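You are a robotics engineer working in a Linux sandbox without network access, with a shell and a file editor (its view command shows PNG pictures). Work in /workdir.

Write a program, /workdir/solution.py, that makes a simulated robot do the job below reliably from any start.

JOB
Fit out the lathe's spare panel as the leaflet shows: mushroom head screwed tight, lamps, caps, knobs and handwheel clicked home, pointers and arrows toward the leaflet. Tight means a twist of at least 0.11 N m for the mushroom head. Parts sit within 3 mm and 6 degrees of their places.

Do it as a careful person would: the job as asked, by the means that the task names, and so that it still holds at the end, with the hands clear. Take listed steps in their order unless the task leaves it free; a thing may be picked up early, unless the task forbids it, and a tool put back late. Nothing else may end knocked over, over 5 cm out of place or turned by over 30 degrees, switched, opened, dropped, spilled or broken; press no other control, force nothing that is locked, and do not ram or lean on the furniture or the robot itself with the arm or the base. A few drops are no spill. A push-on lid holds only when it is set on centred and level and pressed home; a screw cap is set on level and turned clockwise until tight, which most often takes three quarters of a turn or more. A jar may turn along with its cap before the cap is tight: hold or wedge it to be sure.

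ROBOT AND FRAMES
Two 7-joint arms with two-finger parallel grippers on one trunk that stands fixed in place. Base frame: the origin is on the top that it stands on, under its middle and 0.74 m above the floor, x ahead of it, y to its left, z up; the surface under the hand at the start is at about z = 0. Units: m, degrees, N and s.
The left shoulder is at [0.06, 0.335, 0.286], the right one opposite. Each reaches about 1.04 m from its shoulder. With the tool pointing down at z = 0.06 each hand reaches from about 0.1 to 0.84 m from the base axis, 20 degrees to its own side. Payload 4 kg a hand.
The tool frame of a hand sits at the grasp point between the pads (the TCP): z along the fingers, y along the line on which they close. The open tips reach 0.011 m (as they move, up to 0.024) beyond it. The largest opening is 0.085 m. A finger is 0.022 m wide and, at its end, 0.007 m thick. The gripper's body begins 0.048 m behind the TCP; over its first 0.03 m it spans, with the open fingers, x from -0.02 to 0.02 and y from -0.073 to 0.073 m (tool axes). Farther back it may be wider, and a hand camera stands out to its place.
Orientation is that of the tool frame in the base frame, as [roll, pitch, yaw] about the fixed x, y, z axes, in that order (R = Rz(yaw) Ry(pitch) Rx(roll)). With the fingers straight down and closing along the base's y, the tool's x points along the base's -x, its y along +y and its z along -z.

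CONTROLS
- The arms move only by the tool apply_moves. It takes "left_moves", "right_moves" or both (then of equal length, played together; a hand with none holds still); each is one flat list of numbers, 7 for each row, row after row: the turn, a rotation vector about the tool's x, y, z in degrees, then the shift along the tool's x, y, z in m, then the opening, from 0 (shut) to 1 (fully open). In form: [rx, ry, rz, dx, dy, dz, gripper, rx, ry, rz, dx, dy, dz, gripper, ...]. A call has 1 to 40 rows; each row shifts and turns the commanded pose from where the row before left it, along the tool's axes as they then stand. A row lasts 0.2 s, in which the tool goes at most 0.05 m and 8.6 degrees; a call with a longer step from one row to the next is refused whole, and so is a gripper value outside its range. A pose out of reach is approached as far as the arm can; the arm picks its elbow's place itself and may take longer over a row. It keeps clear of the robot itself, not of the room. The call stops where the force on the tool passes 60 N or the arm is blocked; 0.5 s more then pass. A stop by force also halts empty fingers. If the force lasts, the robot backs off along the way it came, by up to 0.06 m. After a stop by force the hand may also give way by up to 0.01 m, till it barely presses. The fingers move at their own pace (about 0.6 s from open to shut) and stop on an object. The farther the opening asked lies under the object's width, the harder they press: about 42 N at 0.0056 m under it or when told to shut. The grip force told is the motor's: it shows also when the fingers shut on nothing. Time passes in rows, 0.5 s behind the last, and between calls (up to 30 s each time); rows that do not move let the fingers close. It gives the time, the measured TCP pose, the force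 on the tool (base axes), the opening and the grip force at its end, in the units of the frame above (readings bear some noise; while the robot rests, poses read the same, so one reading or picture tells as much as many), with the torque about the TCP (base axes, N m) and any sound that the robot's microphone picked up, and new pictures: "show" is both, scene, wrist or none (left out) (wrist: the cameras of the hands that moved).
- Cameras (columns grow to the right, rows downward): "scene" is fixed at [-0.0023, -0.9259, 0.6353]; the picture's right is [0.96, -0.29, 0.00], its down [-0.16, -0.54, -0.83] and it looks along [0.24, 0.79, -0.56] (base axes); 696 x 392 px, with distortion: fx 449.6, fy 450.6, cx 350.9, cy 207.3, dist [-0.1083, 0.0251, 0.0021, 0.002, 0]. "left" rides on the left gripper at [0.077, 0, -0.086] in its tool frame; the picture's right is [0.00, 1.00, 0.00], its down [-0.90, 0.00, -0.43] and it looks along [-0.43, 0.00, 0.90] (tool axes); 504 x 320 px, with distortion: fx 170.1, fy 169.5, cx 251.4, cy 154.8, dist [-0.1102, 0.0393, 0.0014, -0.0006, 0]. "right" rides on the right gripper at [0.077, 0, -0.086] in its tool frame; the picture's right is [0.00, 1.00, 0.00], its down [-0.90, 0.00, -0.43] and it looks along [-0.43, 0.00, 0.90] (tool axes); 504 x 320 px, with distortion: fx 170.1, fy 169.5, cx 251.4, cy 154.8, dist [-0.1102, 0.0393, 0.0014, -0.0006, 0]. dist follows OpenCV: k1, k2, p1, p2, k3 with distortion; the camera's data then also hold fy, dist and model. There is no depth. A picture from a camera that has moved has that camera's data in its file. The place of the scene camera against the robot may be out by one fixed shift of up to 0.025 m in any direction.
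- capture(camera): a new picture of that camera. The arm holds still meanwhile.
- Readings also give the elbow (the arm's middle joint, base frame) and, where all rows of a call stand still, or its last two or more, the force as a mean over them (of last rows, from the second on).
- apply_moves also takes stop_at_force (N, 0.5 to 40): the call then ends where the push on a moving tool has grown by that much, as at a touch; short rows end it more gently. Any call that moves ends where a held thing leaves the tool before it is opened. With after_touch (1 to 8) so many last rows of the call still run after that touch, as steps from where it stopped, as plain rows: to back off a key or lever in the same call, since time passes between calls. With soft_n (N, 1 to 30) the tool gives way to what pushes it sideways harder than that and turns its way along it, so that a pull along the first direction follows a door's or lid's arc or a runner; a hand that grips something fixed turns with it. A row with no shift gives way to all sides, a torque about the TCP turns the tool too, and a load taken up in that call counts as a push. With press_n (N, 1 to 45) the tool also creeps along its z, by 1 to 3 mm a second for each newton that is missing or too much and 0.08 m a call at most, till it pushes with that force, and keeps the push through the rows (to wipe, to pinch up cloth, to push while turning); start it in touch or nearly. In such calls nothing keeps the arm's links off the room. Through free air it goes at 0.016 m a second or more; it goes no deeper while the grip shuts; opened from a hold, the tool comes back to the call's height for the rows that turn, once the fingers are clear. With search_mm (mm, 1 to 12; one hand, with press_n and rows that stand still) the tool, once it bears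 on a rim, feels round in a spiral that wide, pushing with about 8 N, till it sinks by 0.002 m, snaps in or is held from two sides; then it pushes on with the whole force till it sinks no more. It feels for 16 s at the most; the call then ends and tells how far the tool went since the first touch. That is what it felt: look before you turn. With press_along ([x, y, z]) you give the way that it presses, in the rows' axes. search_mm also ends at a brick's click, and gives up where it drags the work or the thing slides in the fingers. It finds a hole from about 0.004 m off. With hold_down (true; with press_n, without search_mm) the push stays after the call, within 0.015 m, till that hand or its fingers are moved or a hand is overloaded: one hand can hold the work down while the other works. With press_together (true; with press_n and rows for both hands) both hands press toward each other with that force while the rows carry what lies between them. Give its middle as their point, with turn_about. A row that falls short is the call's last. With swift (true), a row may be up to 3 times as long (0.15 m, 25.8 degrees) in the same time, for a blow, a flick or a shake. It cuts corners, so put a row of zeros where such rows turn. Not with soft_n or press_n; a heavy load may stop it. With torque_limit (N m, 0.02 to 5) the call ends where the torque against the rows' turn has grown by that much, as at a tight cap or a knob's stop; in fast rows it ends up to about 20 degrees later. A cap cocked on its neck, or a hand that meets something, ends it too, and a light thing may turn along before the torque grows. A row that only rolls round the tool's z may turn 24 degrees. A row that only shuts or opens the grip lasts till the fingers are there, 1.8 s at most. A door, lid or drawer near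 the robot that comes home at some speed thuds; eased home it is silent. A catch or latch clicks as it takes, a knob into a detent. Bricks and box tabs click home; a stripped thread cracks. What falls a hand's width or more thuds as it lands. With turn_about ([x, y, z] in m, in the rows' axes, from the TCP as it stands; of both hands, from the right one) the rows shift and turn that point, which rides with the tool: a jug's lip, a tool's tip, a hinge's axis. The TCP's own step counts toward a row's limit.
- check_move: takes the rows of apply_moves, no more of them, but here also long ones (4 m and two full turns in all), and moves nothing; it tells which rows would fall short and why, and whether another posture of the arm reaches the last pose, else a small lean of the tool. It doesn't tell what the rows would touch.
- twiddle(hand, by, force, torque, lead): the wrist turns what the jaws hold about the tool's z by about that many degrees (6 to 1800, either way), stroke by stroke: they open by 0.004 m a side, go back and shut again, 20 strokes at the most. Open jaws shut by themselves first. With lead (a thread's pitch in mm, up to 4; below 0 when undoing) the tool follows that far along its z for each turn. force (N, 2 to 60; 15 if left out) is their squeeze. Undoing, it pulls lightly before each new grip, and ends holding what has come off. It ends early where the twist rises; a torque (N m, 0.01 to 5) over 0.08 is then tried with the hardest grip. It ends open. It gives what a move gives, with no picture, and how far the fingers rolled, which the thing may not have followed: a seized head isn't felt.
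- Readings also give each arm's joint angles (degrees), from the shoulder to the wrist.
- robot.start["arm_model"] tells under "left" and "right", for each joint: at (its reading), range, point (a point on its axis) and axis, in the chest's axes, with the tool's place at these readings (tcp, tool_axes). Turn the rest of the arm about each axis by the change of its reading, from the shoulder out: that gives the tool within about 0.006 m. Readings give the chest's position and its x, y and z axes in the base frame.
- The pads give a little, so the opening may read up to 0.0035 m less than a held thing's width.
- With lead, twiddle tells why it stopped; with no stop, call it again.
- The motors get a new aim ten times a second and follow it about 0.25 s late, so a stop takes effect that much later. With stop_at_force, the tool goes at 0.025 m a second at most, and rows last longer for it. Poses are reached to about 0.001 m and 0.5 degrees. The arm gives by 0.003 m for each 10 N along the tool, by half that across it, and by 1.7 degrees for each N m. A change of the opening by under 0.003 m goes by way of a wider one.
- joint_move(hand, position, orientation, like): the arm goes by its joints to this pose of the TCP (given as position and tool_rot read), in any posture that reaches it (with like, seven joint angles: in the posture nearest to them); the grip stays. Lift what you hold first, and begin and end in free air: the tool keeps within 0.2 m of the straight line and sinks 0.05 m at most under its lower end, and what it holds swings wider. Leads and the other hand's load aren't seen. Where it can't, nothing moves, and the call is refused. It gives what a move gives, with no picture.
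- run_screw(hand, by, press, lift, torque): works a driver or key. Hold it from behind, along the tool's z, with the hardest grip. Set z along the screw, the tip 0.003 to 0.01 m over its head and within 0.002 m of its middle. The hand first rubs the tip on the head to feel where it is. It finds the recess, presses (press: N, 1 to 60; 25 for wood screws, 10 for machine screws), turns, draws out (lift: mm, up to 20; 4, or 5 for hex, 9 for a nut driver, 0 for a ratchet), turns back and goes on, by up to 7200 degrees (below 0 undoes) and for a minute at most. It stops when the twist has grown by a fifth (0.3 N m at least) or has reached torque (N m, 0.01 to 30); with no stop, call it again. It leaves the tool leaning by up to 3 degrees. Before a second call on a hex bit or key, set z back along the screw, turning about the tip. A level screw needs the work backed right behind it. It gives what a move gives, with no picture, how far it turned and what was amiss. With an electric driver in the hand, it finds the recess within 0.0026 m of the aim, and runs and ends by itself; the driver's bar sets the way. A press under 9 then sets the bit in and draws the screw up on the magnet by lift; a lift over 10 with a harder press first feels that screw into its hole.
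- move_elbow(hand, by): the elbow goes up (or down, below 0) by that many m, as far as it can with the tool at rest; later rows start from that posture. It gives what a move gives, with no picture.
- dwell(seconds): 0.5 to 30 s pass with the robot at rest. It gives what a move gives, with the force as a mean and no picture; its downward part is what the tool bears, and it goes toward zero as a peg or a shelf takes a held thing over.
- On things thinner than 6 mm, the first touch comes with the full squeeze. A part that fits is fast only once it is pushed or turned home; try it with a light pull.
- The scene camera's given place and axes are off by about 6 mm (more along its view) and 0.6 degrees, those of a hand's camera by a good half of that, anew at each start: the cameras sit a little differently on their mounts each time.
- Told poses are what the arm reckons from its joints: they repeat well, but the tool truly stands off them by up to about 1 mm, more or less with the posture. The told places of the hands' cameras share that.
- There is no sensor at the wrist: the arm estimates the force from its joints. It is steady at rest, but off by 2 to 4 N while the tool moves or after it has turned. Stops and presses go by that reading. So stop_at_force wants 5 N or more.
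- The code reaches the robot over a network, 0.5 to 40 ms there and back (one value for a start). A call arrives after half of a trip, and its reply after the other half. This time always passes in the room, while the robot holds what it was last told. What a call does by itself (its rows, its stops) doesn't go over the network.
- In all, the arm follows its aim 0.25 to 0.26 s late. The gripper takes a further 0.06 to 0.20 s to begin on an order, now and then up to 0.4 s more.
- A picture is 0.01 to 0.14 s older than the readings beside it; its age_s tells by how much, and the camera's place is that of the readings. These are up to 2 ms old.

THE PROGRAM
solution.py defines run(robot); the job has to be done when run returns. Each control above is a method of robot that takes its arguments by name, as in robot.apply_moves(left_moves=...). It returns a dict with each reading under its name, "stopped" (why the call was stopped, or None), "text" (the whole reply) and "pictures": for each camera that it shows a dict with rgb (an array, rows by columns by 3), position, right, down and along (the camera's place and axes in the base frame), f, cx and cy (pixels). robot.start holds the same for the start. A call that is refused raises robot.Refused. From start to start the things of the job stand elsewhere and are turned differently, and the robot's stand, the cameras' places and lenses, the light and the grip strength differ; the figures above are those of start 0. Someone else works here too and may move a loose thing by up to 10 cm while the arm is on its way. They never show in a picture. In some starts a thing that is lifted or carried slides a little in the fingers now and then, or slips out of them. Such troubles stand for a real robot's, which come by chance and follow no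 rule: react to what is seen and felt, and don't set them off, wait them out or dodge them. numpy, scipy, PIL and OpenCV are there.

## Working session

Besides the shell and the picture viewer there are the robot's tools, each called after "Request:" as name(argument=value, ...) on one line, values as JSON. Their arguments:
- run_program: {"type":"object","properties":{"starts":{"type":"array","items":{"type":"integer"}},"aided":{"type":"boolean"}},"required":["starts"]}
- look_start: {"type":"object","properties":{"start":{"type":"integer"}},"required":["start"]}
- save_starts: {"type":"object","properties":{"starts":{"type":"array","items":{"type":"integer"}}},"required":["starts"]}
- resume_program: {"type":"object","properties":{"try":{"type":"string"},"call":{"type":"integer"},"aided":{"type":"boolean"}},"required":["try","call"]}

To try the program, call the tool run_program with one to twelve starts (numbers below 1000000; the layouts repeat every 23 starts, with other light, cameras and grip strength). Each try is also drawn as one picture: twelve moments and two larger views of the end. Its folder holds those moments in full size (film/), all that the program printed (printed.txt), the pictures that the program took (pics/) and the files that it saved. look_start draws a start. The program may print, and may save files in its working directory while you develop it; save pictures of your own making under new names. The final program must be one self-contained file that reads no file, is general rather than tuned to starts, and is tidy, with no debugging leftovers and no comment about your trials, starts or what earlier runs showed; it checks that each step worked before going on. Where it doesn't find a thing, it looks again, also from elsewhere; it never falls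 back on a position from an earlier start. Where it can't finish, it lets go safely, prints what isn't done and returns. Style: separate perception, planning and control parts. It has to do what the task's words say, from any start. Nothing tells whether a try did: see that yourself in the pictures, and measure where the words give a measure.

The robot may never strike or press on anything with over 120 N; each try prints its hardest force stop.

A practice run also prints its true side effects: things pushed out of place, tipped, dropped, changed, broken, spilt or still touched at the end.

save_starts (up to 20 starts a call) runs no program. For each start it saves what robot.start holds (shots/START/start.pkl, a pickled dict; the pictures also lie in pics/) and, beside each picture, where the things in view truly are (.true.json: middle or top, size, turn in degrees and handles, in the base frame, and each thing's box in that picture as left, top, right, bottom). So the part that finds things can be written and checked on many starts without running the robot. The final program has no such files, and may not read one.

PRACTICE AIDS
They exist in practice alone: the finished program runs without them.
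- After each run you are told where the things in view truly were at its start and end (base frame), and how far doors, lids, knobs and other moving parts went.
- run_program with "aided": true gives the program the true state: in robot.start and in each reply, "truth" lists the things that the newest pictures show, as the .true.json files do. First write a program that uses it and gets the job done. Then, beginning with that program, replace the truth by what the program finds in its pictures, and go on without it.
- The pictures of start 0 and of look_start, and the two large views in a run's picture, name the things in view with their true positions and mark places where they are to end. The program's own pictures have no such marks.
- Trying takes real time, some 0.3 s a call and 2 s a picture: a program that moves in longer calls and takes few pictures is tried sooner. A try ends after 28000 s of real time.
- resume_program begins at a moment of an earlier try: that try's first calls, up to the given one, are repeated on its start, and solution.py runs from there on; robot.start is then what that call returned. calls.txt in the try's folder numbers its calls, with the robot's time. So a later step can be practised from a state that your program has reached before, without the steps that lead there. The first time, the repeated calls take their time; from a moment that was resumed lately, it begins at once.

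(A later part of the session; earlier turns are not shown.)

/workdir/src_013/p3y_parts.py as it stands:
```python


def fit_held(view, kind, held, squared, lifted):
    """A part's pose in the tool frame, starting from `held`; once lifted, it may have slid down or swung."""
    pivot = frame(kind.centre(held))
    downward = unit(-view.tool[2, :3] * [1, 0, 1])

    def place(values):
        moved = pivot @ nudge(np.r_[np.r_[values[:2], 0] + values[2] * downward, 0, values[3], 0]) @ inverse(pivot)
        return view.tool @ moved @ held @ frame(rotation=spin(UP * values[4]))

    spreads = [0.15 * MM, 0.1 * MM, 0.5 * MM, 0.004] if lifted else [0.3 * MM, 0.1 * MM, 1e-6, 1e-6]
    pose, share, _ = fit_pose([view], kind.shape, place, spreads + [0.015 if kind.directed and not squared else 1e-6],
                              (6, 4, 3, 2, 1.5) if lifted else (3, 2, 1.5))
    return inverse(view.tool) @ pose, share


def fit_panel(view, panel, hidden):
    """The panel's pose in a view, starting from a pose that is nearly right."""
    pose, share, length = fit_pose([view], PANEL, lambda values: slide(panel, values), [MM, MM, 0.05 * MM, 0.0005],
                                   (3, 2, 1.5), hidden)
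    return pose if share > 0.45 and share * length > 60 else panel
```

```bash
cd /workdir && cat src/p2_view.py src/p3_find.py src/p3y_parts.py
```

```text
# ======================================================================================
# Perception
# ======================================================================================

@dataclass
class Mount:
    """Where a hand's camera sits in its tool frame."""
    pose: np.ndarray = field(default_factory=CAMERA_IN_TOOL.copy)
    panel: np.ndarray = None    # the panel's pose as this hand reckons it, once the mount is measured


class View:
    """A picture of a hand's camera, with the pose and opening of the hand that took it."""

    def __init__(self, picture, tool, opening, mount):
        self.rgb = np.asarray(picture["rgb"], np.float32)
        self.focal = np.array([picture["f"], picture.get("fy", picture["f"])], float)
        self.centre = np.array([picture["cx"], picture["cy"]]) - 0.5
        self.distortion = np.asarray(picture.get("dist", np.zeros(5)), float)
        self.tool, self.opening, self.mount = tool, opening, mount

    @property
    def pose(self):
        return self.tool @ self.mount.pose

    @property
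    def eye(self):
        return self.pose[:3, 3]

    def moved(self, tool, mount=None):
        """The same picture as if taken from another pose of the hand, or with another mount."""
        other = copy.copy(self)
        other.tool, other.mount = tool, mount or self.mount
        return other

    def pixels(self, points):
        """The pixels of points given in the camera's frame."""
        flat = points[..., :2] / np.maximum(points[..., 2:], 1e-3)
        x, y = flat[..., 0], flat[..., 1]
        k1, k2, p1, p2, k3 = self.distortion
        r2 = np.minimum(x * x + y * y, 4.5)
        scale = 1 + r2 * (k1 + r2 * (k2 + r2 * k3))
        bent = np.stack([x * scale + 2 * p1 * x * y + p2 * (r2 + 2 * x * x),
                         y * scale + 2 * p2 * x * y + p1 * (r2 + 2 * y * y)], -1)
        return np.clip(bent * self.focal + self.centre, -3000, 3000)

    def project(self, points):
        return self.pixels(carry(inverse(self.pose), points))

    def depth(self, points):
        return (np.asarray(points) - self.eye) @ self.pose[:3, 2]

    @cached_property
    def open_sky(self):
        """1 where the picture is clear of its border and of the hand."""
        mask = np.zeros(self.rgb.shape[:2], np.uint8)
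        mask[2:-2, 2:-2] = 1
        for solid in hand_solids(round(self.opening / MM))[:7]:
            points = carry(inverse(CAMERA_IN_TOOL), solid * MM)
            rays = points / np.maximum(points[:, 2:], 0.01)
            hull = rays[ConvexHull(rays[:, :2]).vertices]
            border = np.vstack([np.linspace(a, b, 12) for a, b in zip(hull, np.roll(hull, -1, axis=0))])
            cv2.fillPoly(mask, [self.pixels(border).round().astype(np.int32)], 0)
        return cv2.erode(mask, np.ones((7, 7), np.uint8))

    @cached_property
    def well_inside(self):
        return cv2.erode(self.open_sky, np.ones((31, 31), np.uint8))

    @cached_property
    def slopes(self):
        smooth = cv2.GaussianBlur(self.rgb, (0, 0), 0.7)
        return [cv2.Sobel(smooth, cv2.CV_32F, dx, 1 - dx, ksize=3, scale=1 / 8) for dx in (1, 0)]

    def sees(self, points):
        """Which points are inside the picture and not behind the hand."""
        pixels = self.project(points)
        seen = np.all((pixels > 3) & (pixels < np.array(self.rgb.shape[1::-1]) - 4), axis=1) & (self.depth(points) > 0.02)
        doubtful = np.flatnonzero(seen & (sample(self.open_sky, pixels) == 0))
        if len(doubtful):
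            local = carry(inverse(self.tool), points[doubtful])
            for planes in hand_planes(round(self.opening / MM)):
                seen[doubtful] &= ~ray_hits(planes, local, self.mount.pose[:3, 3], 1.2 * MM)
        return seen

    def covers(self, points, screens):
        """Which points lie well inside the picture, steeply enough below the camera and not behind a screen."""
        covered = ((sample(self.well_inside, self.project(points)) > 0) & (self.depth(points) > 0.03)
                   & (unit(self.eye - points)[:, 2] > 0.63))
        covered[covered] = ~screened(points[covered], self.eye, screens)
        return covered


def sample(image, pixels, method=cv2.INTER_LINEAR):
    flat = np.asarray(pixels, np.float32).reshape(-1, 2)
    width = min(max(len(flat), 1), 1024)
    padded = np.vstack([flat, np.zeros((-len(flat) % width if len(flat) else 1, 2), np.float32)])
    values = cv2.remap(image, padded.reshape(-1, width, 2), None, method)
    return values.reshape(len(padded), -1)[:len(flat)].reshape(np.shape(pixels)[:-1] + image.shape[2:])


def edge_strength(slopes, tints):
    """How strongly colour slopes speak for edges; where a tint is known, they must lean its way."""
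    along_tint = np.where(np.any(tints != 0, -1), np.sum(slopes * tints, -1), np.inf)
    return np.clip(3 * along_tint, 0.0, np.linalg.norm(slopes, axis=-1))


class Edges:
    """The edges of a shape that one view should show, and where it does show them."""

    def __init__(self, view, shape, pose, hidden=None):
        self.view = view
        points, tangents, outward, lengths, tints = shape.edges(carry(inverse(pose), view.eye))
        world = carry(pose, points)
        keep = view.sees(world)
        if hidden is not None:
            keep &= ~hidden(world, view.eye)
        self.points, self.tints = points[keep], tints[keep]
        self.pixels = view.project(world[keep])
        step = 0.1 * MM
        run = view.project(carry(pose, self.points + step * tangents[keep])) - self.pixels
        out = view.project(carry(pose, self.points + step * outward[keep])) - self.pixels
        normals = unit(run[:, ::-1] * [1, -1])
        self.normals = normals * np.sign(np.sum(normals * out, 1))[:, None]
        self.lengths = np.linalg.norm(run, axis=1) / step * lengths[keep]
        self.found, self.weights = self.pixels, np.zeros(len(self.points))

    def search(self, reach):
        """Looks for the edges up to `reach` pixels to either side."""
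        step = 0.25
        offsets = np.arange(-reach - 0.75, reach + 0.76, step)
        spots = self.pixels[:, None] + offsets[None, :, None] * self.normals[:, None]
        aside = 0.6 * self.normals[:, None, ::-1] * [1, -1]
        profile = sum(sample(self.view.rgb, spots + side * aside, cv2.INTER_CUBIC) for side in (-1, 1)) / 2
        strength = edge_strength((profile[:, :-6] - profile[:, 6:]) / (6 * step), self.tints[:, None])
        offsets = offsets[3:-3]
        rows = np.arange(len(strength))
        middle = strength[:, 1:-1]
        peaks = middle * (middle >= strength[:, :-2]) * (middle > strength[:, 2:])
        best = np.argmax(np.sqrt(peaks) * np.exp(-0.5 * (offsets[1:-1] / reach) ** 2), axis=1)
        before, peak, after = (strength[rows, best + k] for k in range(3))
        fine = (after - before) / (2 * np.maximum(2 * peak - before - after, 1e-6))
        self.found = self.pixels + (offsets[best + 1] + step * np.clip(fine, -0.5, 0.5))[:, None] * self.normals
        self.weights = self.lengths * credit(peaks[rows, best])
        return self

    def misses(self, in_camera):
        """The distances in pixels from the edges found, for a pose of the shape in the camera's frame."""
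        return np.sum((self.view.pixels(carry(in_camera, self.points)) - self.found) * self.normals, 1)


def credit(strength):
    """0 for a slope within the picture's grain, toward 1 for a plain edge."""
    return strength ** 2 / (strength ** 2 + 7.0 ** 2)


def robust_fit(misses, weights, spreads, start, tolerance):
    """The parameters, expected within `spreads` of zero, that bring most `misses` to zero."""
    values = np.array(start, float)
    for _ in range(4):
        base = misses(values)
        slopes = np.stack([(misses(values + step) - base) / 0.01 for step in 0.01 * np.diag(spreads)], 1)
        scaled = np.zeros(len(values))
        for _ in range(4):
            trust = weights / (1 + ((base + slopes @ scaled) / tolerance) ** 2) ** 2 / 0.5 ** 2
            normal = slopes.T @ (trust[:, None] * slopes) + np.eye(len(values))
            scaled = -np.linalg.solve(normal, slopes.T @ (trust * base) + values / spreads)
        values = values + scaled * spreads
        if np.abs(slopes @ scaled).max(initial=0) < 0.1:
            break
    return values


def nudge(values):
    """A small pose change: three shifts, then a rotation vector."""
    return frame(values[:3], spin(values[3:6]))


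def slide(pose, values):
    """A pose shifted along the base axes and turned about its own upright."""
    return frame(pose[:3, 3] + values[:3], spin(UP * values[3]) @ pose[:3, :3])


def share_met(edges, misses):
    weights = np.concatenate([e.weights for e in edges])
    return np.sum(weights * np.exp(-0.5 * (misses / 0.7) ** 2)) / max(sum(e.lengths.sum() for e in edges), 1.0)


def fit_pose(views, shape, place, spreads, reaches, hidden=None):
    """Fits `place(parameters)` to the edges; gives the pose, the share of edges met and their length."""
    values = np.zeros(len(spreads))
    for reach in reaches:
        edges = [Edges(view, shape, place(values), hidden).search(reach) for view in views]
        cameras = [inverse(view.pose) for view in views]

        def misses(trial):
            pose = place(trial)
            return np.concatenate([e.misses(camera @ pose) for e, camera in zip(edges, cameras)])

        weights = np.concatenate([e.weights for e in edges])
        values = robust_fit(misses, weights, np.asarray(spreads), values, 0.6 * reach)
    return place(values), share_met(edges, misses(values)), sum(e.lengths.sum() for e in edges)


def fit_mount(views, panel, hidden):
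    """Fits the mount of the camera that took the views together with the panel; also gives the share of edges met."""
    spreads = np.r_[[10 * MM] * 2, 0.7 * MM, 0.05, [4 * MM] * 2, 7 * MM, [np.radians(0.4)] * 3,
                    [0.3 * MM] * 3 * len(views)]
    values = np.zeros(len(spreads))
    mount = Mount()
    views = [view.moved(view.tool, mount) for view in views]
    tools = [inverse(view.tool) for view in views]

    def panel_in(trial, index):
        return shift(*trial[10 + 3 * index:13 + 3 * index]) @ slide(panel, trial)

    def misses(trial):
        camera = inverse(CAMERA_IN_TOOL @ nudge(trial[4:10]))
        return np.concatenate([e.misses(camera @ tools[i] @ panel_in(trial, i)) for i, e in enumerate(edges)])

    for reach in (16, 12, 10, 8, 6, 4, 3, 2, 1.5):
        edges = [Edges(view, PANEL, panel_in(values, i), hidden).search(reach) for i, view in enumerate(views)]
        weights = np.concatenate([e.weights for e in edges])
        values = robust_fit(misses, weights, spreads, values, 0.6 * reach)
        mount.pose, mount.panel = CAMERA_IN_TOOL @ nudge(values[4:10]), slide(panel, values)
    return mount, share_met(edges, misses(values))


def calibrate(views, panel, hidden):
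    """The camera's mount with the panel's pose, from several first guesses if need be; None if nothing fits."""
    best, most = None, 0.55
    for x, y in itertools.product((0, -0.012, 0.012), repeat=2):
        mount, share = fit_mount(views, shift(x, y) @ panel, hidden)
        if share > most:
            best, most = mount, share
        if most > 0.75:
            break
    return best

def hues(rgb):
    """How far red, green, blue and yellow stand out in each pixel, whatever the brightness."""
    red, green, blue = np.moveaxis(np.log(rgb + 0.08), -1, 0)
    return {"red": red - np.maximum(green, blue), "green": green - np.maximum(red, blue),
            "blue": blue - np.maximum(red, green), "yellow": np.minimum(red, green) - blue}


def panel_guesses(view):
    """Poses at which the panel's outline has dark inside it and its prints lie on spots of matching colour."""
    step = 3 * MM
    points = grid(np.arange(-0.2, 1.1, step), np.arange(-0.9, 0.9, step), PANEL_TOP)
    pixels = view.project(points)
    clear = (sample(view.open_sky, pixels) > 0) & (view.depth(points) > 0.05)
    white = np.percentile(view.rgb[view.open_sky > 0], 80, axis=0)
    spots = {}
    for name, hue in hues(cv2.blur(sample(view.rgb, pixels), (2, 2)) / white).items():
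        small = cv2.morphologyEx(np.float32(np.maximum(hue, 0)), cv2.MORPH_TOPHAT, np.ones((17, 17), np.uint8))
        spots[name] = cv2.GaussianBlur(ramp(small, 0.05, 0.3) * clear, (0, 0), 4)
    prints = [("green", START), ("red", HOLD), ("blue", JOG), ("yellow", RESET), ("yellow", BADGE)]
    turns = np.array([turn("z", angle) @ shift(-HOLD[0] * MM, -HOLD[1] * MM) for angle in range(0, 360, 2)])
    brightness = np.log(sample(view.rgb, pixels).mean(2) + 10)
    corners = rectangle(*PANEL_SIZE[:2])
    border = np.vstack([along(a, b, 40)[0] for a, b in zip(corners, np.roll(corners, 1, axis=0))])

    def read(chart, poses, places):
        local = np.c_[at_height(np.multiply(places, MM), 0), np.ones(len(places))]
        return sample(chart, (np.einsum("aij,pj->api", poses, local)[..., 1::-1] - points[0, 0, 1::-1]) / step)

    guesses = []
    for row, column in peaks_of(spots["red"], 9, 0.02)[:300]:
        poses = frame(points[row, column]) @ turns
        darker = np.clip(read(brightness, poses, 1.15 * border) - read(brightness, poses, 0.9 * border), -0.3, 0.3)
        score = 20 * darker.mean(1) + sum(np.log(np.minimum(read(spots[name], poses, [place])[:, 0], 0.5) + 0.02)
                                          for name, place in prints)
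        guesses.append((score.max(), poses[np.argmax(score)]))
    return [pose for _, pose in sorted(guesses, key=lambda guess: -guess[0])[:6]]


def peaks_of(scores, size, floor):
    """The cells of the local maxima above `floor`, the highest first."""
    cells = np.argwhere((scores == maximum_filter(scores, size)) & (scores > floor))
    return cells[np.argsort(-scores[tuple(cells.T)])]


def find_panel(views):
    """The panel's pose to within a centimetre or so, or None."""
    def fit(view, guess):
        pose, share, length = fit_pose([view], PANEL_FROM_AFAR, lambda values: slide(guess, values),
                                       [0.01, 0.01, 0.004, 0.1], (7, 5, 3, 2, 1.5))
        return (share - 0.45) * length, raised(pose, PANEL_TOP - pose[2, 3]), guess

    best, most = None, 60.0
    for view in views:
        rough = sorted((fit(view, guess) for guess in panel_guesses(view)), key=lambda result: -result[0])
        for (_, _, guess), (x, y) in itertools.product(rough[:2], [(0, 0), *circle(0.02, sides=6)]):
            score, pose, _ = fit(view, guess @ shift(x, y))
            if score > most:
                best, most = pose, score
    return best


def find_leaflet(views, panel):
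    """The leaflet's pose, from its dark pictures on the white sheet somewhere behind the panel."""
    def ring_of(outline, scale):
        corners = outline.mean(0) + scale * (outline - outline.mean(0))
        return np.vstack([corners, (corners + np.roll(corners, 1, axis=0)) / 2])

    dark, light = (carry(LEAFLET_FACE, at_height(np.vstack([ring_of(p, scale) for p in LEAFLET_PICTURES]), 0) * MM)
                   for scale in (0.8, 1.25))
    places = carry(panel, grid(np.arange(-0.25, 0.25, 0.008), np.arange(0.14, 0.45, 0.008), -PANEL_TOP)).reshape(-1, 3)
    guesses = []
    for angle in range(-40, 41, 4):
        rotation = turn("z", heading(panel) + angle)[:3, :3]
        total, count = 0.0, 12.0
        for view in views:
            brightness = np.log(view.rgb.mean(2) + 10)
            inner, outer = (view.project(places[:, None] + points @ rotation.T) for points in (dark, light))
            seen = sample(view.open_sky, inner) * sample(view.open_sky, outer)
            contrast = np.clip(sample(brightness, outer) - sample(brightness, inner), -0.5, 0.5)
            total, count = total + (seen * contrast).sum(1), count + seen.sum(1)
        guesses.append(((total / count).max(), frame(places[np.argmax(total / count)], rotation)))
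    best, most = None, 80.0
    for _, guess in sorted(guesses, key=lambda guess: -guess[0])[:4]:
        face, share, length = fit_pose(views, LEAFLET, lambda values: slide(guess, values) @ LEAFLET_FACE,
                                       [0.02, 0.02, 1e-6, 0.1], (5, 4, 3, 2))
        if share > 0.3 and share * length > most:
            best, most = face @ inverse(LEAFLET_FACE), share * length
    return best



def flute_turn(view, kind, pose):
    """How many degrees the grooves in a fluted part's foot show it to be turned from a pose; 0 if they do not show."""
    x, y, _ = carry(inverse(pose), view.eye)
    sweep = np.radians(np.arange(-52, 53))
    angles, window = np.arctan2(y, x) + sweep, np.hanning(len(sweep))
    rim = np.multiply.outer(kind.radius + np.arange(-1.5, 2.1, 0.5) * MM, at_height(np.c_[np.cos(angles), np.sin(angles)], 0))
    shades = np.log(sample(view.rgb, view.project(carry(pose, rim))).mean(2) + 10).mean(0)
    shades -= np.polyval(np.polyfit(sweep, shades, 4), sweep)
    wave = np.average(shades * np.exp(1j * kind.flutes * angles), weights=window)
    return np.degrees(np.angle(wave)) / kind.flutes if abs(wave) ** 2 > 0.1 * np.average(shades ** 2, weights=window) else 0.0


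def fit_held(view, kind, held, squared, lifted):
    """A part's pose in the tool frame, starting from `held`, and the share of its edges met.

    Once lifted, the part may have slid down or swung.
    """
    pivot = frame(kind.centre(held))
    downward = unit(-view.tool[2, :3] * [1, 0, 1])

    def place(values):
        moved = pivot @ nudge(np.r_[np.r_[values[:2], 0] + values[2] * downward, 0, values[3], 0]) @ inverse(pivot)
        return view.tool @ moved @ held @ frame(rotation=spin(UP * values[4]))

    spreads = [0.15 * MM, 0.1 * MM, 0.5 * MM, 0.004] if lifted else [0.3 * MM, 0.1 * MM, 1e-6, 1e-6]
    pose, share, _ = fit_pose([view], kind.shape, place, spreads + [0.04 if kind.directed and not squared else 1e-6],
                              (6, 4, 3, 2, 1.5) if lifted else (3, 2, 1.5))
    if kind.flutes:
        halfway = pose @ turn("z", heading(inverse(pose) @ view.tool @ held) / 2)
        pose = halfway @ turn("z", flute_turn(view, kind, halfway))
    return inverse(view.tool) @ pose, share


def seat_is_empty(view, seat, panel):
    """Whether a view plainly shows that a seat's part is not in its place."""
    _, share, length = fit_pose([view], seat.kind.shape, lambda values: slide(seat.pose(panel), values),
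                                [0.7 * MM, 0.7 * MM, 0.5 * MM, 0.03 if seat.kind.directed else 1e-6], (3, 2, 1.5))
    return length > 40 and share < 0.28


def fit_panel(view, panel, hidden):
    """The panel's pose in a view, starting from a pose that is nearly right."""
    pose, share, length = fit_pose([view], PANEL, lambda values: slide(panel, values), [MM, MM, 0.05 * MM, 0.0005],
                                   (3, 2, 1.5), hidden)
    return pose if share > 0.45 and share * length > 60 else panel
```

```bash
cd /workdir && cat dev/mk.sh && (timeout 550 dev/mk.sh 0 2>&1 | tail -30)
```

```text
#!/bin/bash
cd /workdir; export OMP_NUM_THREADS=1 OPENBLAS_NUM_THREADS=1
timeout 560 python3 -m dev.${2:-mock} $1 $(seq 0 2 22) > /tmp/a.txt 2>&1 & timeout 560 python3 -m dev.${2:-mock} $1 $(seq 1 2 22) > /tmp/b.txt 2>&1; wait; cat /tmp/a.txt /tmp/b.txt | sort | uniq | sort -n | sed 's/<The panel is fitted out.>//; s/Setback: //g' | cut -c1-200 | head -32
0 0 24s n231 R Rt-10 R La-7 L L R L L R Rh Rt-20 
1 0 20s n243 Rt-10 R L Rt-20a-4 Rt-10 L L R L L R Lt20 
2 0 144s n242 R Rt-20a-4 R R R L L L Rt-30 R Lt-20h <no clear way for the left hand> Rt-42a-4h <no clear way for the right hand> Rt-42a-4h Rt-30 
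3 0 13s n243 R R L R R R R R L R Rt-10 L 
4 0 36s n237 Rt-10 Lt10 R R R R R R L R Rt-42a-4h Rt-10 
5 0 23s n238 L R Rt10 R R R Rt-10a4 L R Lt-10h L L 
6 0 19s n225 R L L L L L L R Lt-10 R L Lt10 
7 0 24s n248 R Rt-10 L L L R R L Rt-10 L Rt-20h Rt-30 
8 0 23s n221 L L L L L R Rt10 L Lt10 Lt-10h L R 
9 0 18s n233 L R Rt-10 L Lt-10 Ra4 R Lt-10a4 L Lt10 L L 
10 0 28s n222 R R L R R R R L L Lt-20h L Lt10 
11 0 17s n230 L L L Rt-10 Ra-4 R R L L L R Lt10 
12 0 26s n246 L Lt-10 Rt-20 L R R R L R R L L 
13 0 47s n261 R L Lt-10 L L L R Rt-10 Ra7STAGE L Rt-20 Rt-42a-4h Rt-10 
14 0 41s n267 R Lt10 <no clear way for the left hand> Lt10 L R R R L Rt-10 Lt10 R Rt-30 Rt-42a-4 
15 0 13s n232 L L R Rt10 R R R L L L Lt10 R 
16 0 23s n259 Rt20a4 R Rt30 L L Lt10 L L L L L L 
17 0 20s n240 R Lt-10 Rt-10 Rt10 R R R L La4 R Lt10 R 
18 0 24s n228 R Rt-10 R Rt10 R R Rt10 Rt-20 La4 L L Lt-10 
19 0 31s n242 R Rt-10 R R L L L Lt-20 Lt-20STAGE L Lt-30 R Rt-10 
20 0 16s n213 R Rt-10 R R Ra4 Rt-10 R Rt-30 R Rt-10 Lt20 Rt-10 
21 0 21s n240 R Rt-30a-7 R R R R R L Lt-10 R R Rt-10 
22 0 30s n259 Rt10 <no clear way for the right hand> Rt-10 L Lt-10 L L L R L R L L Lt20 
```

```bash
cd /workdir && cat dev/t28.py dev/held.py dev/devhook.py dev/part.sh
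```

```text
from dev.held import *
import collections
if not os.path.exists('/tmp/held.pkl'):
    runs=[os.path.basename(p) for p in sorted(glob.glob('/workdir/runs/01[2345]_*'))]
    C=[c for c in carries(runs) if all(v.tilt<5 for v in c['views'])]
    pickle.dump([(c['run'],c['kind'].name,[(dict(rgb=v.rgb.astype(np.uint8),f=v.focal[0],fy=v.focal[1],cx=v.centre[0]+.5,cy=v.centre[1]+.5,dist=v.distortion),v.tool,v.opening,v.mount.pose,v.true) for v in c['views']]) for c in C],open('/tmp/held.pkl','wb'))
def load():
    for run,name,vs in pickle.load(open('/tmp/held.pkl','rb')):
        out=[]
        for p,tool,op,m,true in vs: v=View(p,tool,op,Mount(m)); v.true=true; out.append(v)
        yield run,NAMES[name],out
if __name__=='__main__':
  for run,k,vs in load():
    if not (k is HANDWHEEL or 'knob' in k.name and vs[0].opening>.025): continue
    res=[]
    for e in (-3.5,3.5):
        h=vs[0].true@turn('z',e); h[1,3]=0; r=[]
        for i,v in enumerate(vs):
            h,share=fit_held(v,k,h,False,i>0); r.append(round(heading(inverse(v.true)@h),1))
        res.append(np.array(r))
    print(run,k.name,*res)
from dev.lib import *
def carries(runs):
    out=[]
    for run in runs:
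        try: V,b,pl=loadrun(run)
        except Exception: continue
        cur=None
        for v in V:
            h=[t for t in v.truth or [] if np.linalg.norm(t['centre']-v.tool[:3,3])<.04 and (abs(min(t['size'][:2])-v.opening)<.004 or 'knob' in t['name'] and abs(v.opening-.012)<.003)]
            if not h: cur=None; prev=v; continue
            t=h[0]; kind=NAMES.get(t['name'])
            if kind is None:
                rgb=sample(v.rgb,v.project(np.array([t['centre']])))[0]; kind=GREEN_CAP if rgb[1]>rgb[0] else RED_CAP
            pose=frame(t['centre'])@turn('z',t['yaw']*kind.directed)@shift(z=-kind.height/2)
            if cur is None: cur=dict(run=run,kind=kind,hover=prev,views=[],bench=b,pl=pl); out.append(cur); pose[2,3]=0
            v.true=inverse(v.tool)@pose; v.tilt=t['tilt']; cur['views'].append(v)
    return out
RUNS=('011_start0','011_start1','012_start1','012_start2','012_start4','012_start6','012_start9','012_start10')
if __name__=='__main__':
    import collections
    C=carries(RUNS); S=collections.defaultdict(list); ims={}
    for c in C:
        k=c['kind']
        for i,v in enumerate(c['views']):
            mid=frame(k.centre(v.true))
            def place(x): return v.tool@shift(*x[:3])@mid@frame(rotation=spin([0,x[3],0]))@inverse(mid)@v.true@frame(rotation=spin(UP*x[4]))
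            r=[]
            for sp in([2*MM,.5*MM,1e-6,1e-6,.05 if k.directed else 1e-6],[2*MM,.5*MM,2*MM,.02,.05 if k.directed else 1e-6]):
                p,share,_=fit_pose([v],k.shape,place,sp,(4,3,2,1.5)); h=inverse(v.tool)@p; d=(k.centre(h)-k.centre(v.true))*1e3
                r+=[d[0],d[2],show(h@inverse(v.true))[4],show(inverse(v.true)@h)[5]]
            S[k.name,i>0].append(r+[share])
            if i<2 and len(ims.setdefault(k.name,[]))<4 and c['run'] in('012_start2','012_start10','012_start6'): ims[k.name].append(crop(v,k.shape,v.tool@v.true,n=190,pad=1.2))
    for k,x in sorted(S.items()):
        x=np.array(x); print(f'{k[0][:11]:11}',int(k[1]),len(x),*[f'{n} {x[:,j].mean():.1f}±{x[:,j].std():.1f}' for n,j in(('x',0),('yaw',3),('| x',4),('z',5),('tilt',6),('yaw',7))],x[:,8].min().round(2))
    sheet([im for k in ims.values() for im in k+[k[0]*0]*(4-len(k))],8)

# ---- development harness (not part of the solution) ----
import pickle as _pk, builtins as _bi, time as _tm
_t0=_tm.time()
_logf=open('log.txt','w')
def log(*a):
    _bi.print(*a,file=_logf,flush=True)
np.set_printoptions(precision=2,suppress=True,linewidth=170)
def show(T): return np.r_[T[:3,3]*1e3,np.degrees(rotation_vector(T[:3,:3]))]
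class _Spy:
    KNOWN=('stopped','text','time','pictures','truth','chest','left_','right_','taken','joints allow')
    def __init__(s,r): s.r=r; s.start=r.start; s.Refused=r.Refused; s.n=0; s.truth=r.start.get('truth'); s.last=r.start
    def __getattr__(s,name):
        def f(**kw):
            s.n+=1
            if _tm.time()-_t0>2700: raise RuntimeError('dev time limit')
            side=kw.get('hand') or kw.get('camera') or ('left' if 'left_moves' in kw else 'right')
            opts={k:(np.round(v,3).tolist() if not isinstance(v,(str,bool)) else v) for k,v in kw.items() if not k.endswith('_moves') and k not in('hand','camera')}
            try: r=getattr(s.r,name)(**kw)
            except Exception as e:
                log(f'#{s.n}',name,side,opts,'REFUSED',e); raise
            if r.get('truth'): s.truth=r['truth']
            extra={k:v for k,v in r.items() if not any(w in k for w in s.KNOWN)}
            extra.update({k:v for k,v in r.items() if k.startswith(side+'_') and k[len(side)+1:] not in('position','tool_rot','contact_force','moment','opening','grip_force','joint angles','elbow','mean force')})
            if 'time' in r:
                s.last=r
                log(f"#{s.n} {r['time']} {name[:5]} {side[0]} n{len(kw.get(side+'_moves',[]))//7}",opts or '',np.array(r[side+'_position'])*1e3,r[side+'_tool_rot'],'F',r.get(side+'_mean force',r[side+'_contact_force']),'Mz',r[side+'_moment'][2],'w',round(r[side+'_opening']*1e3,1),np.round(r[side+'_joint angles']).astype(int).tolist(),'STOP '+r['stopped'] if r['stopped'] else '',extra or '')
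            elif name!='capture' and 'every row' not in r['text']: log(f'#{s.n}',name,r['text'][:300])
            return r
        return f
_viewf=open('views.pkl','wb'); _nv=[0]
_look=Hand.look
def _look2(self):
    v=_look(self); v.index=_nv[0]; _nv[0]+=1
    _pk.dump(dict(pic=dict(rgb=v.rgb.astype(np.uint8),f=v.focal[0],fy=v.focal[1],cx=v.centre[0]+.5,cy=v.centre[1]+.5,dist=v.distortion),tool=v.tool,opening=v.opening,side=self.side,mount=self.mount.pose,truth=self.robot.truth,call=self.robot.n),_viewf); _viewf.flush()
    log(f'#{self.robot.n} view',v.index,self.side,[(t['name'],carry(inverse(v.tool),t['centre'])*1e3,t['yaw'],t['tilt']) for t in self.robot.truth or [] if np.linalg.norm(t['centre']-v.tool[:3,3])<.035] or '',[('TIPPED',t['name'],t['centre'],t['tilt']) for t in self.robot.truth or [] if t['tilt']>8] or '')
    return v
Hand.look=_look2

def print(*a):
    log('PRINT',*a); str(a[0]).startswith(("Not","The")) and _bi.print(*a)
def _wrap(owner,name,after):
    f=getattr(owner,name) if owner else globals()[name]
    def g(*a,**k):
        t=_tm.process_time(); r=f(*a,**k); log(f'   {name} ({_tm.process_time()-t:.1f}s)',*after(r,*a)); return r
    setattr(owner,name,g) if owner else globals().__setitem__(name,g)
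_wrap(None,'fit_held',lambda r,v,k,h,*a:(k.name,'d',(r[0][:3,3]-h[:3,3])*1e3,show(inverse(h)@r[0])[3:],round(r[1],2)))
_wrap(None,'fit_panel',lambda r,v,p,h:(show(inverse(p)@r),))
_wrap(None,'fit_mount',lambda r,v,*a:(show(r[0].panel),round(r[1],2),show(inverse(CAMERA_IN_TOOL)@r[0].pose)))
_wrap(None,'find_parts',lambda r,*a:([f'{p.kind.name} {(p.centre*1e3).round()} h{heading(p.pose):.0f} l{lean(p.pose):.0f} c{p.certainty:.2f} d{p.seen_from:.2f}' for p in r[0]],'gone',[p.kind.name for p in r[1]]))
_wrap(None,'identify',lambda p,*a:(p and f'{p.kind.name} {(p.centre*1e3).round(1)} h{heading(p.pose):.0f} l{lean(p.pose):.0f} c{p.certainty:.2f}',))
_sie=seat_is_empty
def seat_is_empty(view,seat,panel):
    r=fit_pose([view], seat.kind.shape, lambda values: slide(seat.pose(panel), values),[0.7 * MM, 0.7 * MM, 0.5 * MM, 0.03 if seat.kind.directed else 1e-6], (3, 2, 1.5))
    log('   SEATED',seat.label,round(r[1],2),round(r[2])); return _sie(view,seat,panel)
_wrap(None,'find_panel',lambda r,*a:(None if r is None else show(r),))
_wrap(None,'find_leaflet',lambda r,*a:(None if r is None else show(r),))
_wrap(Planner,'plan',lambda r,s,part,seat,*a:('=====',seat.label,show(part.pose).round(),r and (r.side,r.grip.hold.width,r.grip.tilt,round(r.grip.tips[0]),r.grip.play,r.grip.rest,'seat' if r.seat else 'STAGE')))
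_NAMES={k.name:k for k in (s.kind for s in SEATS)}
_spy=[None]; _job=[None]
_init=Job.__init__
def _init2(self,robot): _init(self,robot); _job[0]=self
Job.__init__=_init2
_run=run
def run(robot):
    _spy[0]=_Spy(robot); t=_tm.time()
    try: _run(_spy[0])
    except Exception:
        import traceback; log(traceback.format_exc()); _bi.print(traceback.format_exc()[-300:])
    b=_job[0].bench
    _pk.dump(dict(panel=b.panel,leaflet=b.leaflet,mounts={s:(h.mount.pose,h.mount.panel) for s,h in _job[0].rig.hands.items()},start={k:v for k,v in robot.start.items() if k!='pictures'}),open('end.pkl','wb'))
    log('END',_spy[0].n,'calls',_nv[0],'views',round(_tm.time()-t),'s real')
#!/bin/bash
# run, label: compact log of the last carry of a seat
f=/workdir/runs/$1/log.txt; n=$(grep -n "===== $2" $f | tail -${3:-1} | head -1 | cut -d: -f1)
tail -n +$n $f | awk '{print} /SEATED|PRINT/{exit}' | grep -v "fit_panel\|n3  \|n5  \|n8  " | sed 's/ Mz [^ ]*//; s/ w \([0-9.]*\) \[[-0-9, ]*\]/ w\1/; s/stopped in row.*: the force.*touch[^{]*/touch /; s/stopped in row[^:]*: //; s/; the commanded[^{]*//; s/array//; s/  */ /g; s/([0-9.]*s)//; s/, .press_along.: [^}]*//' | cut -c1-${W:-170}
```

```bash
cd /workdir && cat src/p*.py > solution.py && python3 -c "import solution" && cp -r src src_018
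```

```text
(no output)
```

Request:
run_program(starts=[115,200,201,202,203,204])

```text
start 115: the program ran to its end; ended at 978 s after 448 calls; force stops 0; side effects: none; picture: runs/018_start115/film.png
truly, at the start (base frame, m): stop collar middle [0.469, 0.061, 0.005], turned -146.0 degrees; scale ring middle [0.368, -0.449, 0.005], turned 178.0 degrees; mushroom head middle [0.302, 0.032, 0.014], turned 161.0 degrees; pilot lamp middle [0.353, 0.169, 0.011], turned -171.0 degrees; button cap middle [0.416, 0.227, 0.015], turned -103.0 degrees; pilot lamp middle [0.204, -0.182, 0.011], turned -9.0 degrees; button cap middle [0.137, 0.123, 0.015], turned 76.0 degrees; mode knob middle [0.387, -0.547, 0.013], turned 79.0 degrees; feed knob middle [0.356, -0.371, 0.013], turned 116.0 degrees; jog key cap middle [0.138, -0.135, 0.008], turned -32.0 degrees; reset key cap middle [0.404, -0.168, 0.008], turned -173.0 degrees; handwheel middle [0.259, -0.462, 0.015], turned 5.0 degrees; leaflet middle [0.572, -0.225, 0.133], turned -81.0 degrees; notebook middle [0.62, 0.3, 0.007], turned -96.0 degrees
truly, at the end (base frame, m): stop collar middle [0.328, -0.092, 0.05], turned 164.0 degrees; scale ring middle [0.275, -0.305, 0.05], turned -156.0 degrees; mushroom head middle [0.329, -0.092, 0.073], turned 143.0 degrees; button cap middle [0.25, -0.088, 0.062], turned -150.0 degrees; button cap middle [0.25, -0.144, 0.062], turned 36.0 degrees; mode knob middle [0.331, -0.168, 0.062], turned -90.0 degrees; feed knob middle [0.331, -0.236, 0.062], turned -89.0 degrees; jog key cap middle [0.25, -0.196, 0.056], turned -90.0 degrees; reset key cap middle [0.25, -0.242, 0.056], turned -90.0 degrees; handwheel middle [0.275, -0.305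, 0.072], turned -90.0 degrees
The panel is fitted out.

start 200: the program ran to its end; ended at 739 s after 353 calls; force stops 0; side effects: none; picture: runs/018_start200/film.png
truly, at the start (base frame, m): stop collar middle [0.852, -0.177, 0.005], turned -162.0 degrees; scale ring middle [0.35, -0.082, 0.005], turned -97.0 degrees; mushroom head middle [0.847, -0.007, 0.014], turned 38.0 degrees; pilot lamp middle [0.71, 0.263, 0.011], turned 161.0 degrees; button cap middle [0.735, 0.164, 0.015], turned 143.0 degrees; pilot lamp middle [0.598, 0.163, 0.011], turned 144.0 degrees; button cap middle [0.654, 0.105, 0.015], turned -108.0 degrees; mode knob middle [0.392, 0.134, 0.013], turned -166.0 degrees; feed knob middle [0.52, 0.191, 0.013], turned -4.0 degrees; jog key cap middle [0.35, 0.067, 0.008], turned -144.0 degrees; reset key cap middle [0.541, 0.117, 0.008], turned 113.0 degrees; handwheel middle [0.173, -0.054, 0.015], turned 60.0 degrees; leaflet middle [0.565, -0.285, 0.133], turned 167.0 degrees
truly, at the end (base frame, m): stop collar middle [0.658, -0.029, 0.05], turned -140.0 degrees; scale ring middle [0.445, 0.025, 0.05], turned -97.0 degrees; mushroom head middle [0.658, -0.029, 0.073], turned 50.0 degrees; button cap middle [0.662, 0.05, 0.062], turned 123.0 degrees; button cap middle [0.606, 0.05, 0.062], turned -47.0 degrees; mode knob middle [0.582, -0.031, 0.062], turned -180.0 degrees; feed knob middle [0.514, -0.031, 0.062], turned 179.0 degrees; jog key cap middle [0.554, 0.05, 0.056], turned 180.0 degrees; reset key cap middle [0.508, 0.05, 0.056], turned -179.0 degrees; handwheel middle [0.445, 0.025, 0.072], turned 180.0 degrees; leaflet middle [0.565, -0.285, 0.133], turned 167.0 degrees
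The panel is fitted out.

start 201: the program ran to its end; ended at 906 s after 398 calls; force stops 0; side effects: none; picture: runs/018_start201/film.png
truly, at the start (base frame, m): stop collar middle [0.068, 0.141, 0.005], turned -12.0 degrees; scale ring middle [0.157, -0.324, 0.005], turned 86.0 degrees; mushroom head middle [0.115, 0.224, 0.014], turned 75.0 degrees; pilot lamp middle [0.348, 0.164, 0.011], turned -50.0 degrees; button cap middle [0.134, -0.039, 0.015], turned -96.0 degrees; pilot lamp middle [0.257, 0.39, 0.011], turned 95.0 degrees; button cap middle [0.292, 0.223, 0.015], turned -145.0 degrees; mode knob middle [0.511, -0.249, 0.013], turned 29.0 degrees; feed knob middle [0.091, -0.181, 0.013], turned 121.0 degrees; jog key cap middle [0.203, -0.23, 0.008], turned 145.0 degrees; reset key cap middle [0.183, 0.017, 0.008], turned 109.0 degrees; handwheel middle [0.376, -0.325, 0.015], turned 86.0 degrees; notebook middle [0.62, 0.5, 0.007], turned -96.0 degrees; leaflet middle [0.57, 0.076, 0.133], turned -82.0 degrees
truly, at the end (base frame, m): stop collar middle [0.329, 0.108, 0.05], turned -42.0 degrees; scale ring middle [0.275, -0.105, 0.05], turned 16.0 degrees; mushroom head middle [0.329, 0.108, 0.073], turned 138.0 degrees; button cap middle [0.25, 0.112, 0.062], turned -135.0 degrees; button cap middle [0.25, 0.056, 0.062], turned -156.0 degrees; mode knob middle [0.331, 0.032, 0.062], turned -90.0 degrees; feed knob middle [0.331, -0.036, 0.062], turned -90.0 degrees; jog key cap middle [0.25, 0.004, 0.056], turned -90.0 degrees; reset key cap middle [0.25, -0.042, 0.056], turned -90.0 degrees; handwheel middle [0.275, -0.105, 0.072], turned -90.0 degrees
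Setback: the fingers do not have the jog key cap
The panel is fitted out.

start 202: the program ran to its end; ended at 804 s after 378 calls; force stops 0; side effects: none; picture: runs/018_start202/film.png
truly, at the start (base frame, m): stop collar middle [0.305, 0.231, 0.005], turned -68.0 degrees; scale ring middle [0.474, -0.288, 0.005], turned 27.0 degrees; mushroom head middle [-0.012, 0.182, 0.014], turned 53.0 degrees; pilot lamp middle [0.233, 0.21, 0.011], turned -24.0 degrees; button cap middle [0.062, 0.191, 0.015], turned -162.0 degrees; button cap middle [0.279, 0.364, 0.015], turned -100.0 degrees; mode knob middle [0.318, 0.052, 0.013], turned 13.0 degrees; feed knob middle [0.324, -0.091, 0.013], turned 49.0 degrees; jog key cap middle [0.244, -0.389, 0.008], turned -87.0 degrees; reset key cap middle [0.16, -0.238, 0.008], turned 19.0 degrees; handwheel middle [0.161, -0.349, 0.015], turned 11.0 degrees; leaflet middle [0.476, -0.003, 0.133], turned -94.0 degrees; notebook middle [0.52, 0.5, 0.007], turned -96.0 degrees
truly, at the end (base frame, m): stop collar middle [0.229, 0.108, 0.05], turned -77.0 degrees; scale ring middle [0.175, -0.105, 0.05], turned 137.0 degrees; mushroom head middle [0.229, 0.108, 0.073], turned 4.0 degrees; button cap middle [0.15, 0.112, 0.062], turned 117.0 degrees; button cap middle [0.15, 0.056, 0.062], turned -91.0 degrees; mode knob middle [0.231, 0.032, 0.062], turned -91.0 degrees; feed knob middle [0.231, -0.036, 0.062], turned -90.0 degrees; jog key cap middle [0.15, 0.004, 0.056], turned -90.0 degrees; reset key cap middle [0.15, -0.042, 0.056], turned -90.0 degrees; handwheel middle [0.175, -0.105, 0.072], turned -88.0 degrees
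The panel is fitted out.

start 203: the program ran to its end; ended at 926 s after 430 calls; force stops 0; side effects: none; picture: runs/018_start203/film.png
truly, at the start (base frame, m): stop collar middle [0.12, 0.202, 0.005], turned 29.0 degrees; scale ring middle [0.284, -0.638, 0.005], turned 171.0 degrees; mushroom head middle [0.449, 0.18, 0.014], turned -147.0 degrees; pilot lamp middle [0.35, 0.225, 0.011], turned -114.0 degrees; button cap middle [0.173, -0.243, 0.015], turned 151.0 degrees; pilot lamp middle [0.184, -0.051, 0.011], turned -104.0 degrees; button cap middle [0.324, 0.03, 0.015], turned 29.0 degrees; mode knob middle [0.157, -0.399, 0.013], turned -35.0 degrees; feed knob middle [0.421, -0.506, 0.013], turned -7.0 degrees; jog key cap middle [0.141, -0.317, 0.008], turned -57.0 degrees; reset key cap middle [0.112, -0.264, 0.008], turned 131.0 degrees; handwheel middle [0.349, -0.425, 0.015], turned -128.0 degrees; leaflet middle [0.555, -0.132, 0.133], turned -104.0 degrees; notebook middle [0.62, 0.3, 0.007], turned -96.0 degrees
truly, at the end (base frame, m): stop collar middle [0.329, -0.092, 0.05], turned 19.0 degrees; scale ring middle [0.275, -0.305, 0.05], turned -129.0 degrees; mushroom head middle [0.329, -0.092, 0.073], turned -154.0 degrees; button cap middle [0.25, -0.088, 0.062], turned 151.0 degrees; button cap middle [0.25, -0.144, 0.062], turned 9.0 degrees; mode knob middle [0.331, -0.168, 0.062], turned -90.0 degrees; feed knob middle [0.331, -0.236, 0.062], turned -90.0 degrees; jog key cap middle [0.25, -0.196, 0.056], turned -90.0 degrees; reset key cap middle [0.25, -0.242, 0.056], turned -90.0 degrees; handwheel middle [0.275, -0.305, 0.072], turned -90.0 degrees
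Setback: the fingers met something beside the pilot lamp
The panel is fitted out.

start 204: the program ran to its end; ended at 980 s after 475 calls; force stops 0; side effects: none; picture: runs/018_start204/film.png
truly, at the start (base frame, m): stop collar middle [0.173, 0.014, 0.005], turned -35.0 degrees; scale ring middle [0.321, -0.373, 0.005], turned 0.0 degrees; mushroom head middle [0.287, 0.122, 0.014], turned -164.0 degrees; pilot lamp middle [0.286, 0.175, 0.011], turned -133.0 degrees; button cap middle [0.118, 0.233, 0.015], turned -15.0 degrees; button cap middle [0.186, 0.276, 0.015], turned -23.0 degrees; mode knob middle [0.289, -0.445, 0.013], turned -61.0 degrees; feed knob middle [0.233, -0.433, 0.013], turned 177.0 degrees; jog key cap middle [0.148, -0.439, 0.008], turned -87.0 degrees; reset key cap middle [0.435, -0.408, 0.008], turned -32.0 degrees; handwheel middle [0.192, -0.543, 0.015], turned 170.0 degrees; leaflet middle [0.538, -0.087, 0.133], turned -79.0 degrees; notebook middle [0.62, 0.4, 0.007], turned -96.0 degrees
truly, at the end (base frame, m): stop collar middle [0.329, 0.008, 0.05], turned -6.0 degrees; scale ring middle [0.275, -0.205, 0.05], turned 40.0 degrees; mushroom head middle [0.329, 0.008, 0.073], turned -173.0 degrees; button cap middle [0.25, 0.012, 0.062], turned 15.0 degrees; button cap middle [0.25, -0.044, 0.062], turned -43.0 degrees; mode knob middle [0.331, -0.068, 0.062], turned -90.0 degrees; feed knob middle [0.331, -0.136, 0.062], turned -90.0 degrees; jog key cap middle [0.25, -0.096, 0.056], turned -90.0 degrees; reset key cap middle [0.25, -0.142, 0.056], turned -90.0 degrees; handwheel middle [0.275, -0.205, 0.072], turned -90.0 degrees
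Setback: the fingers do not have the green button cap
The panel is fitted out.
```

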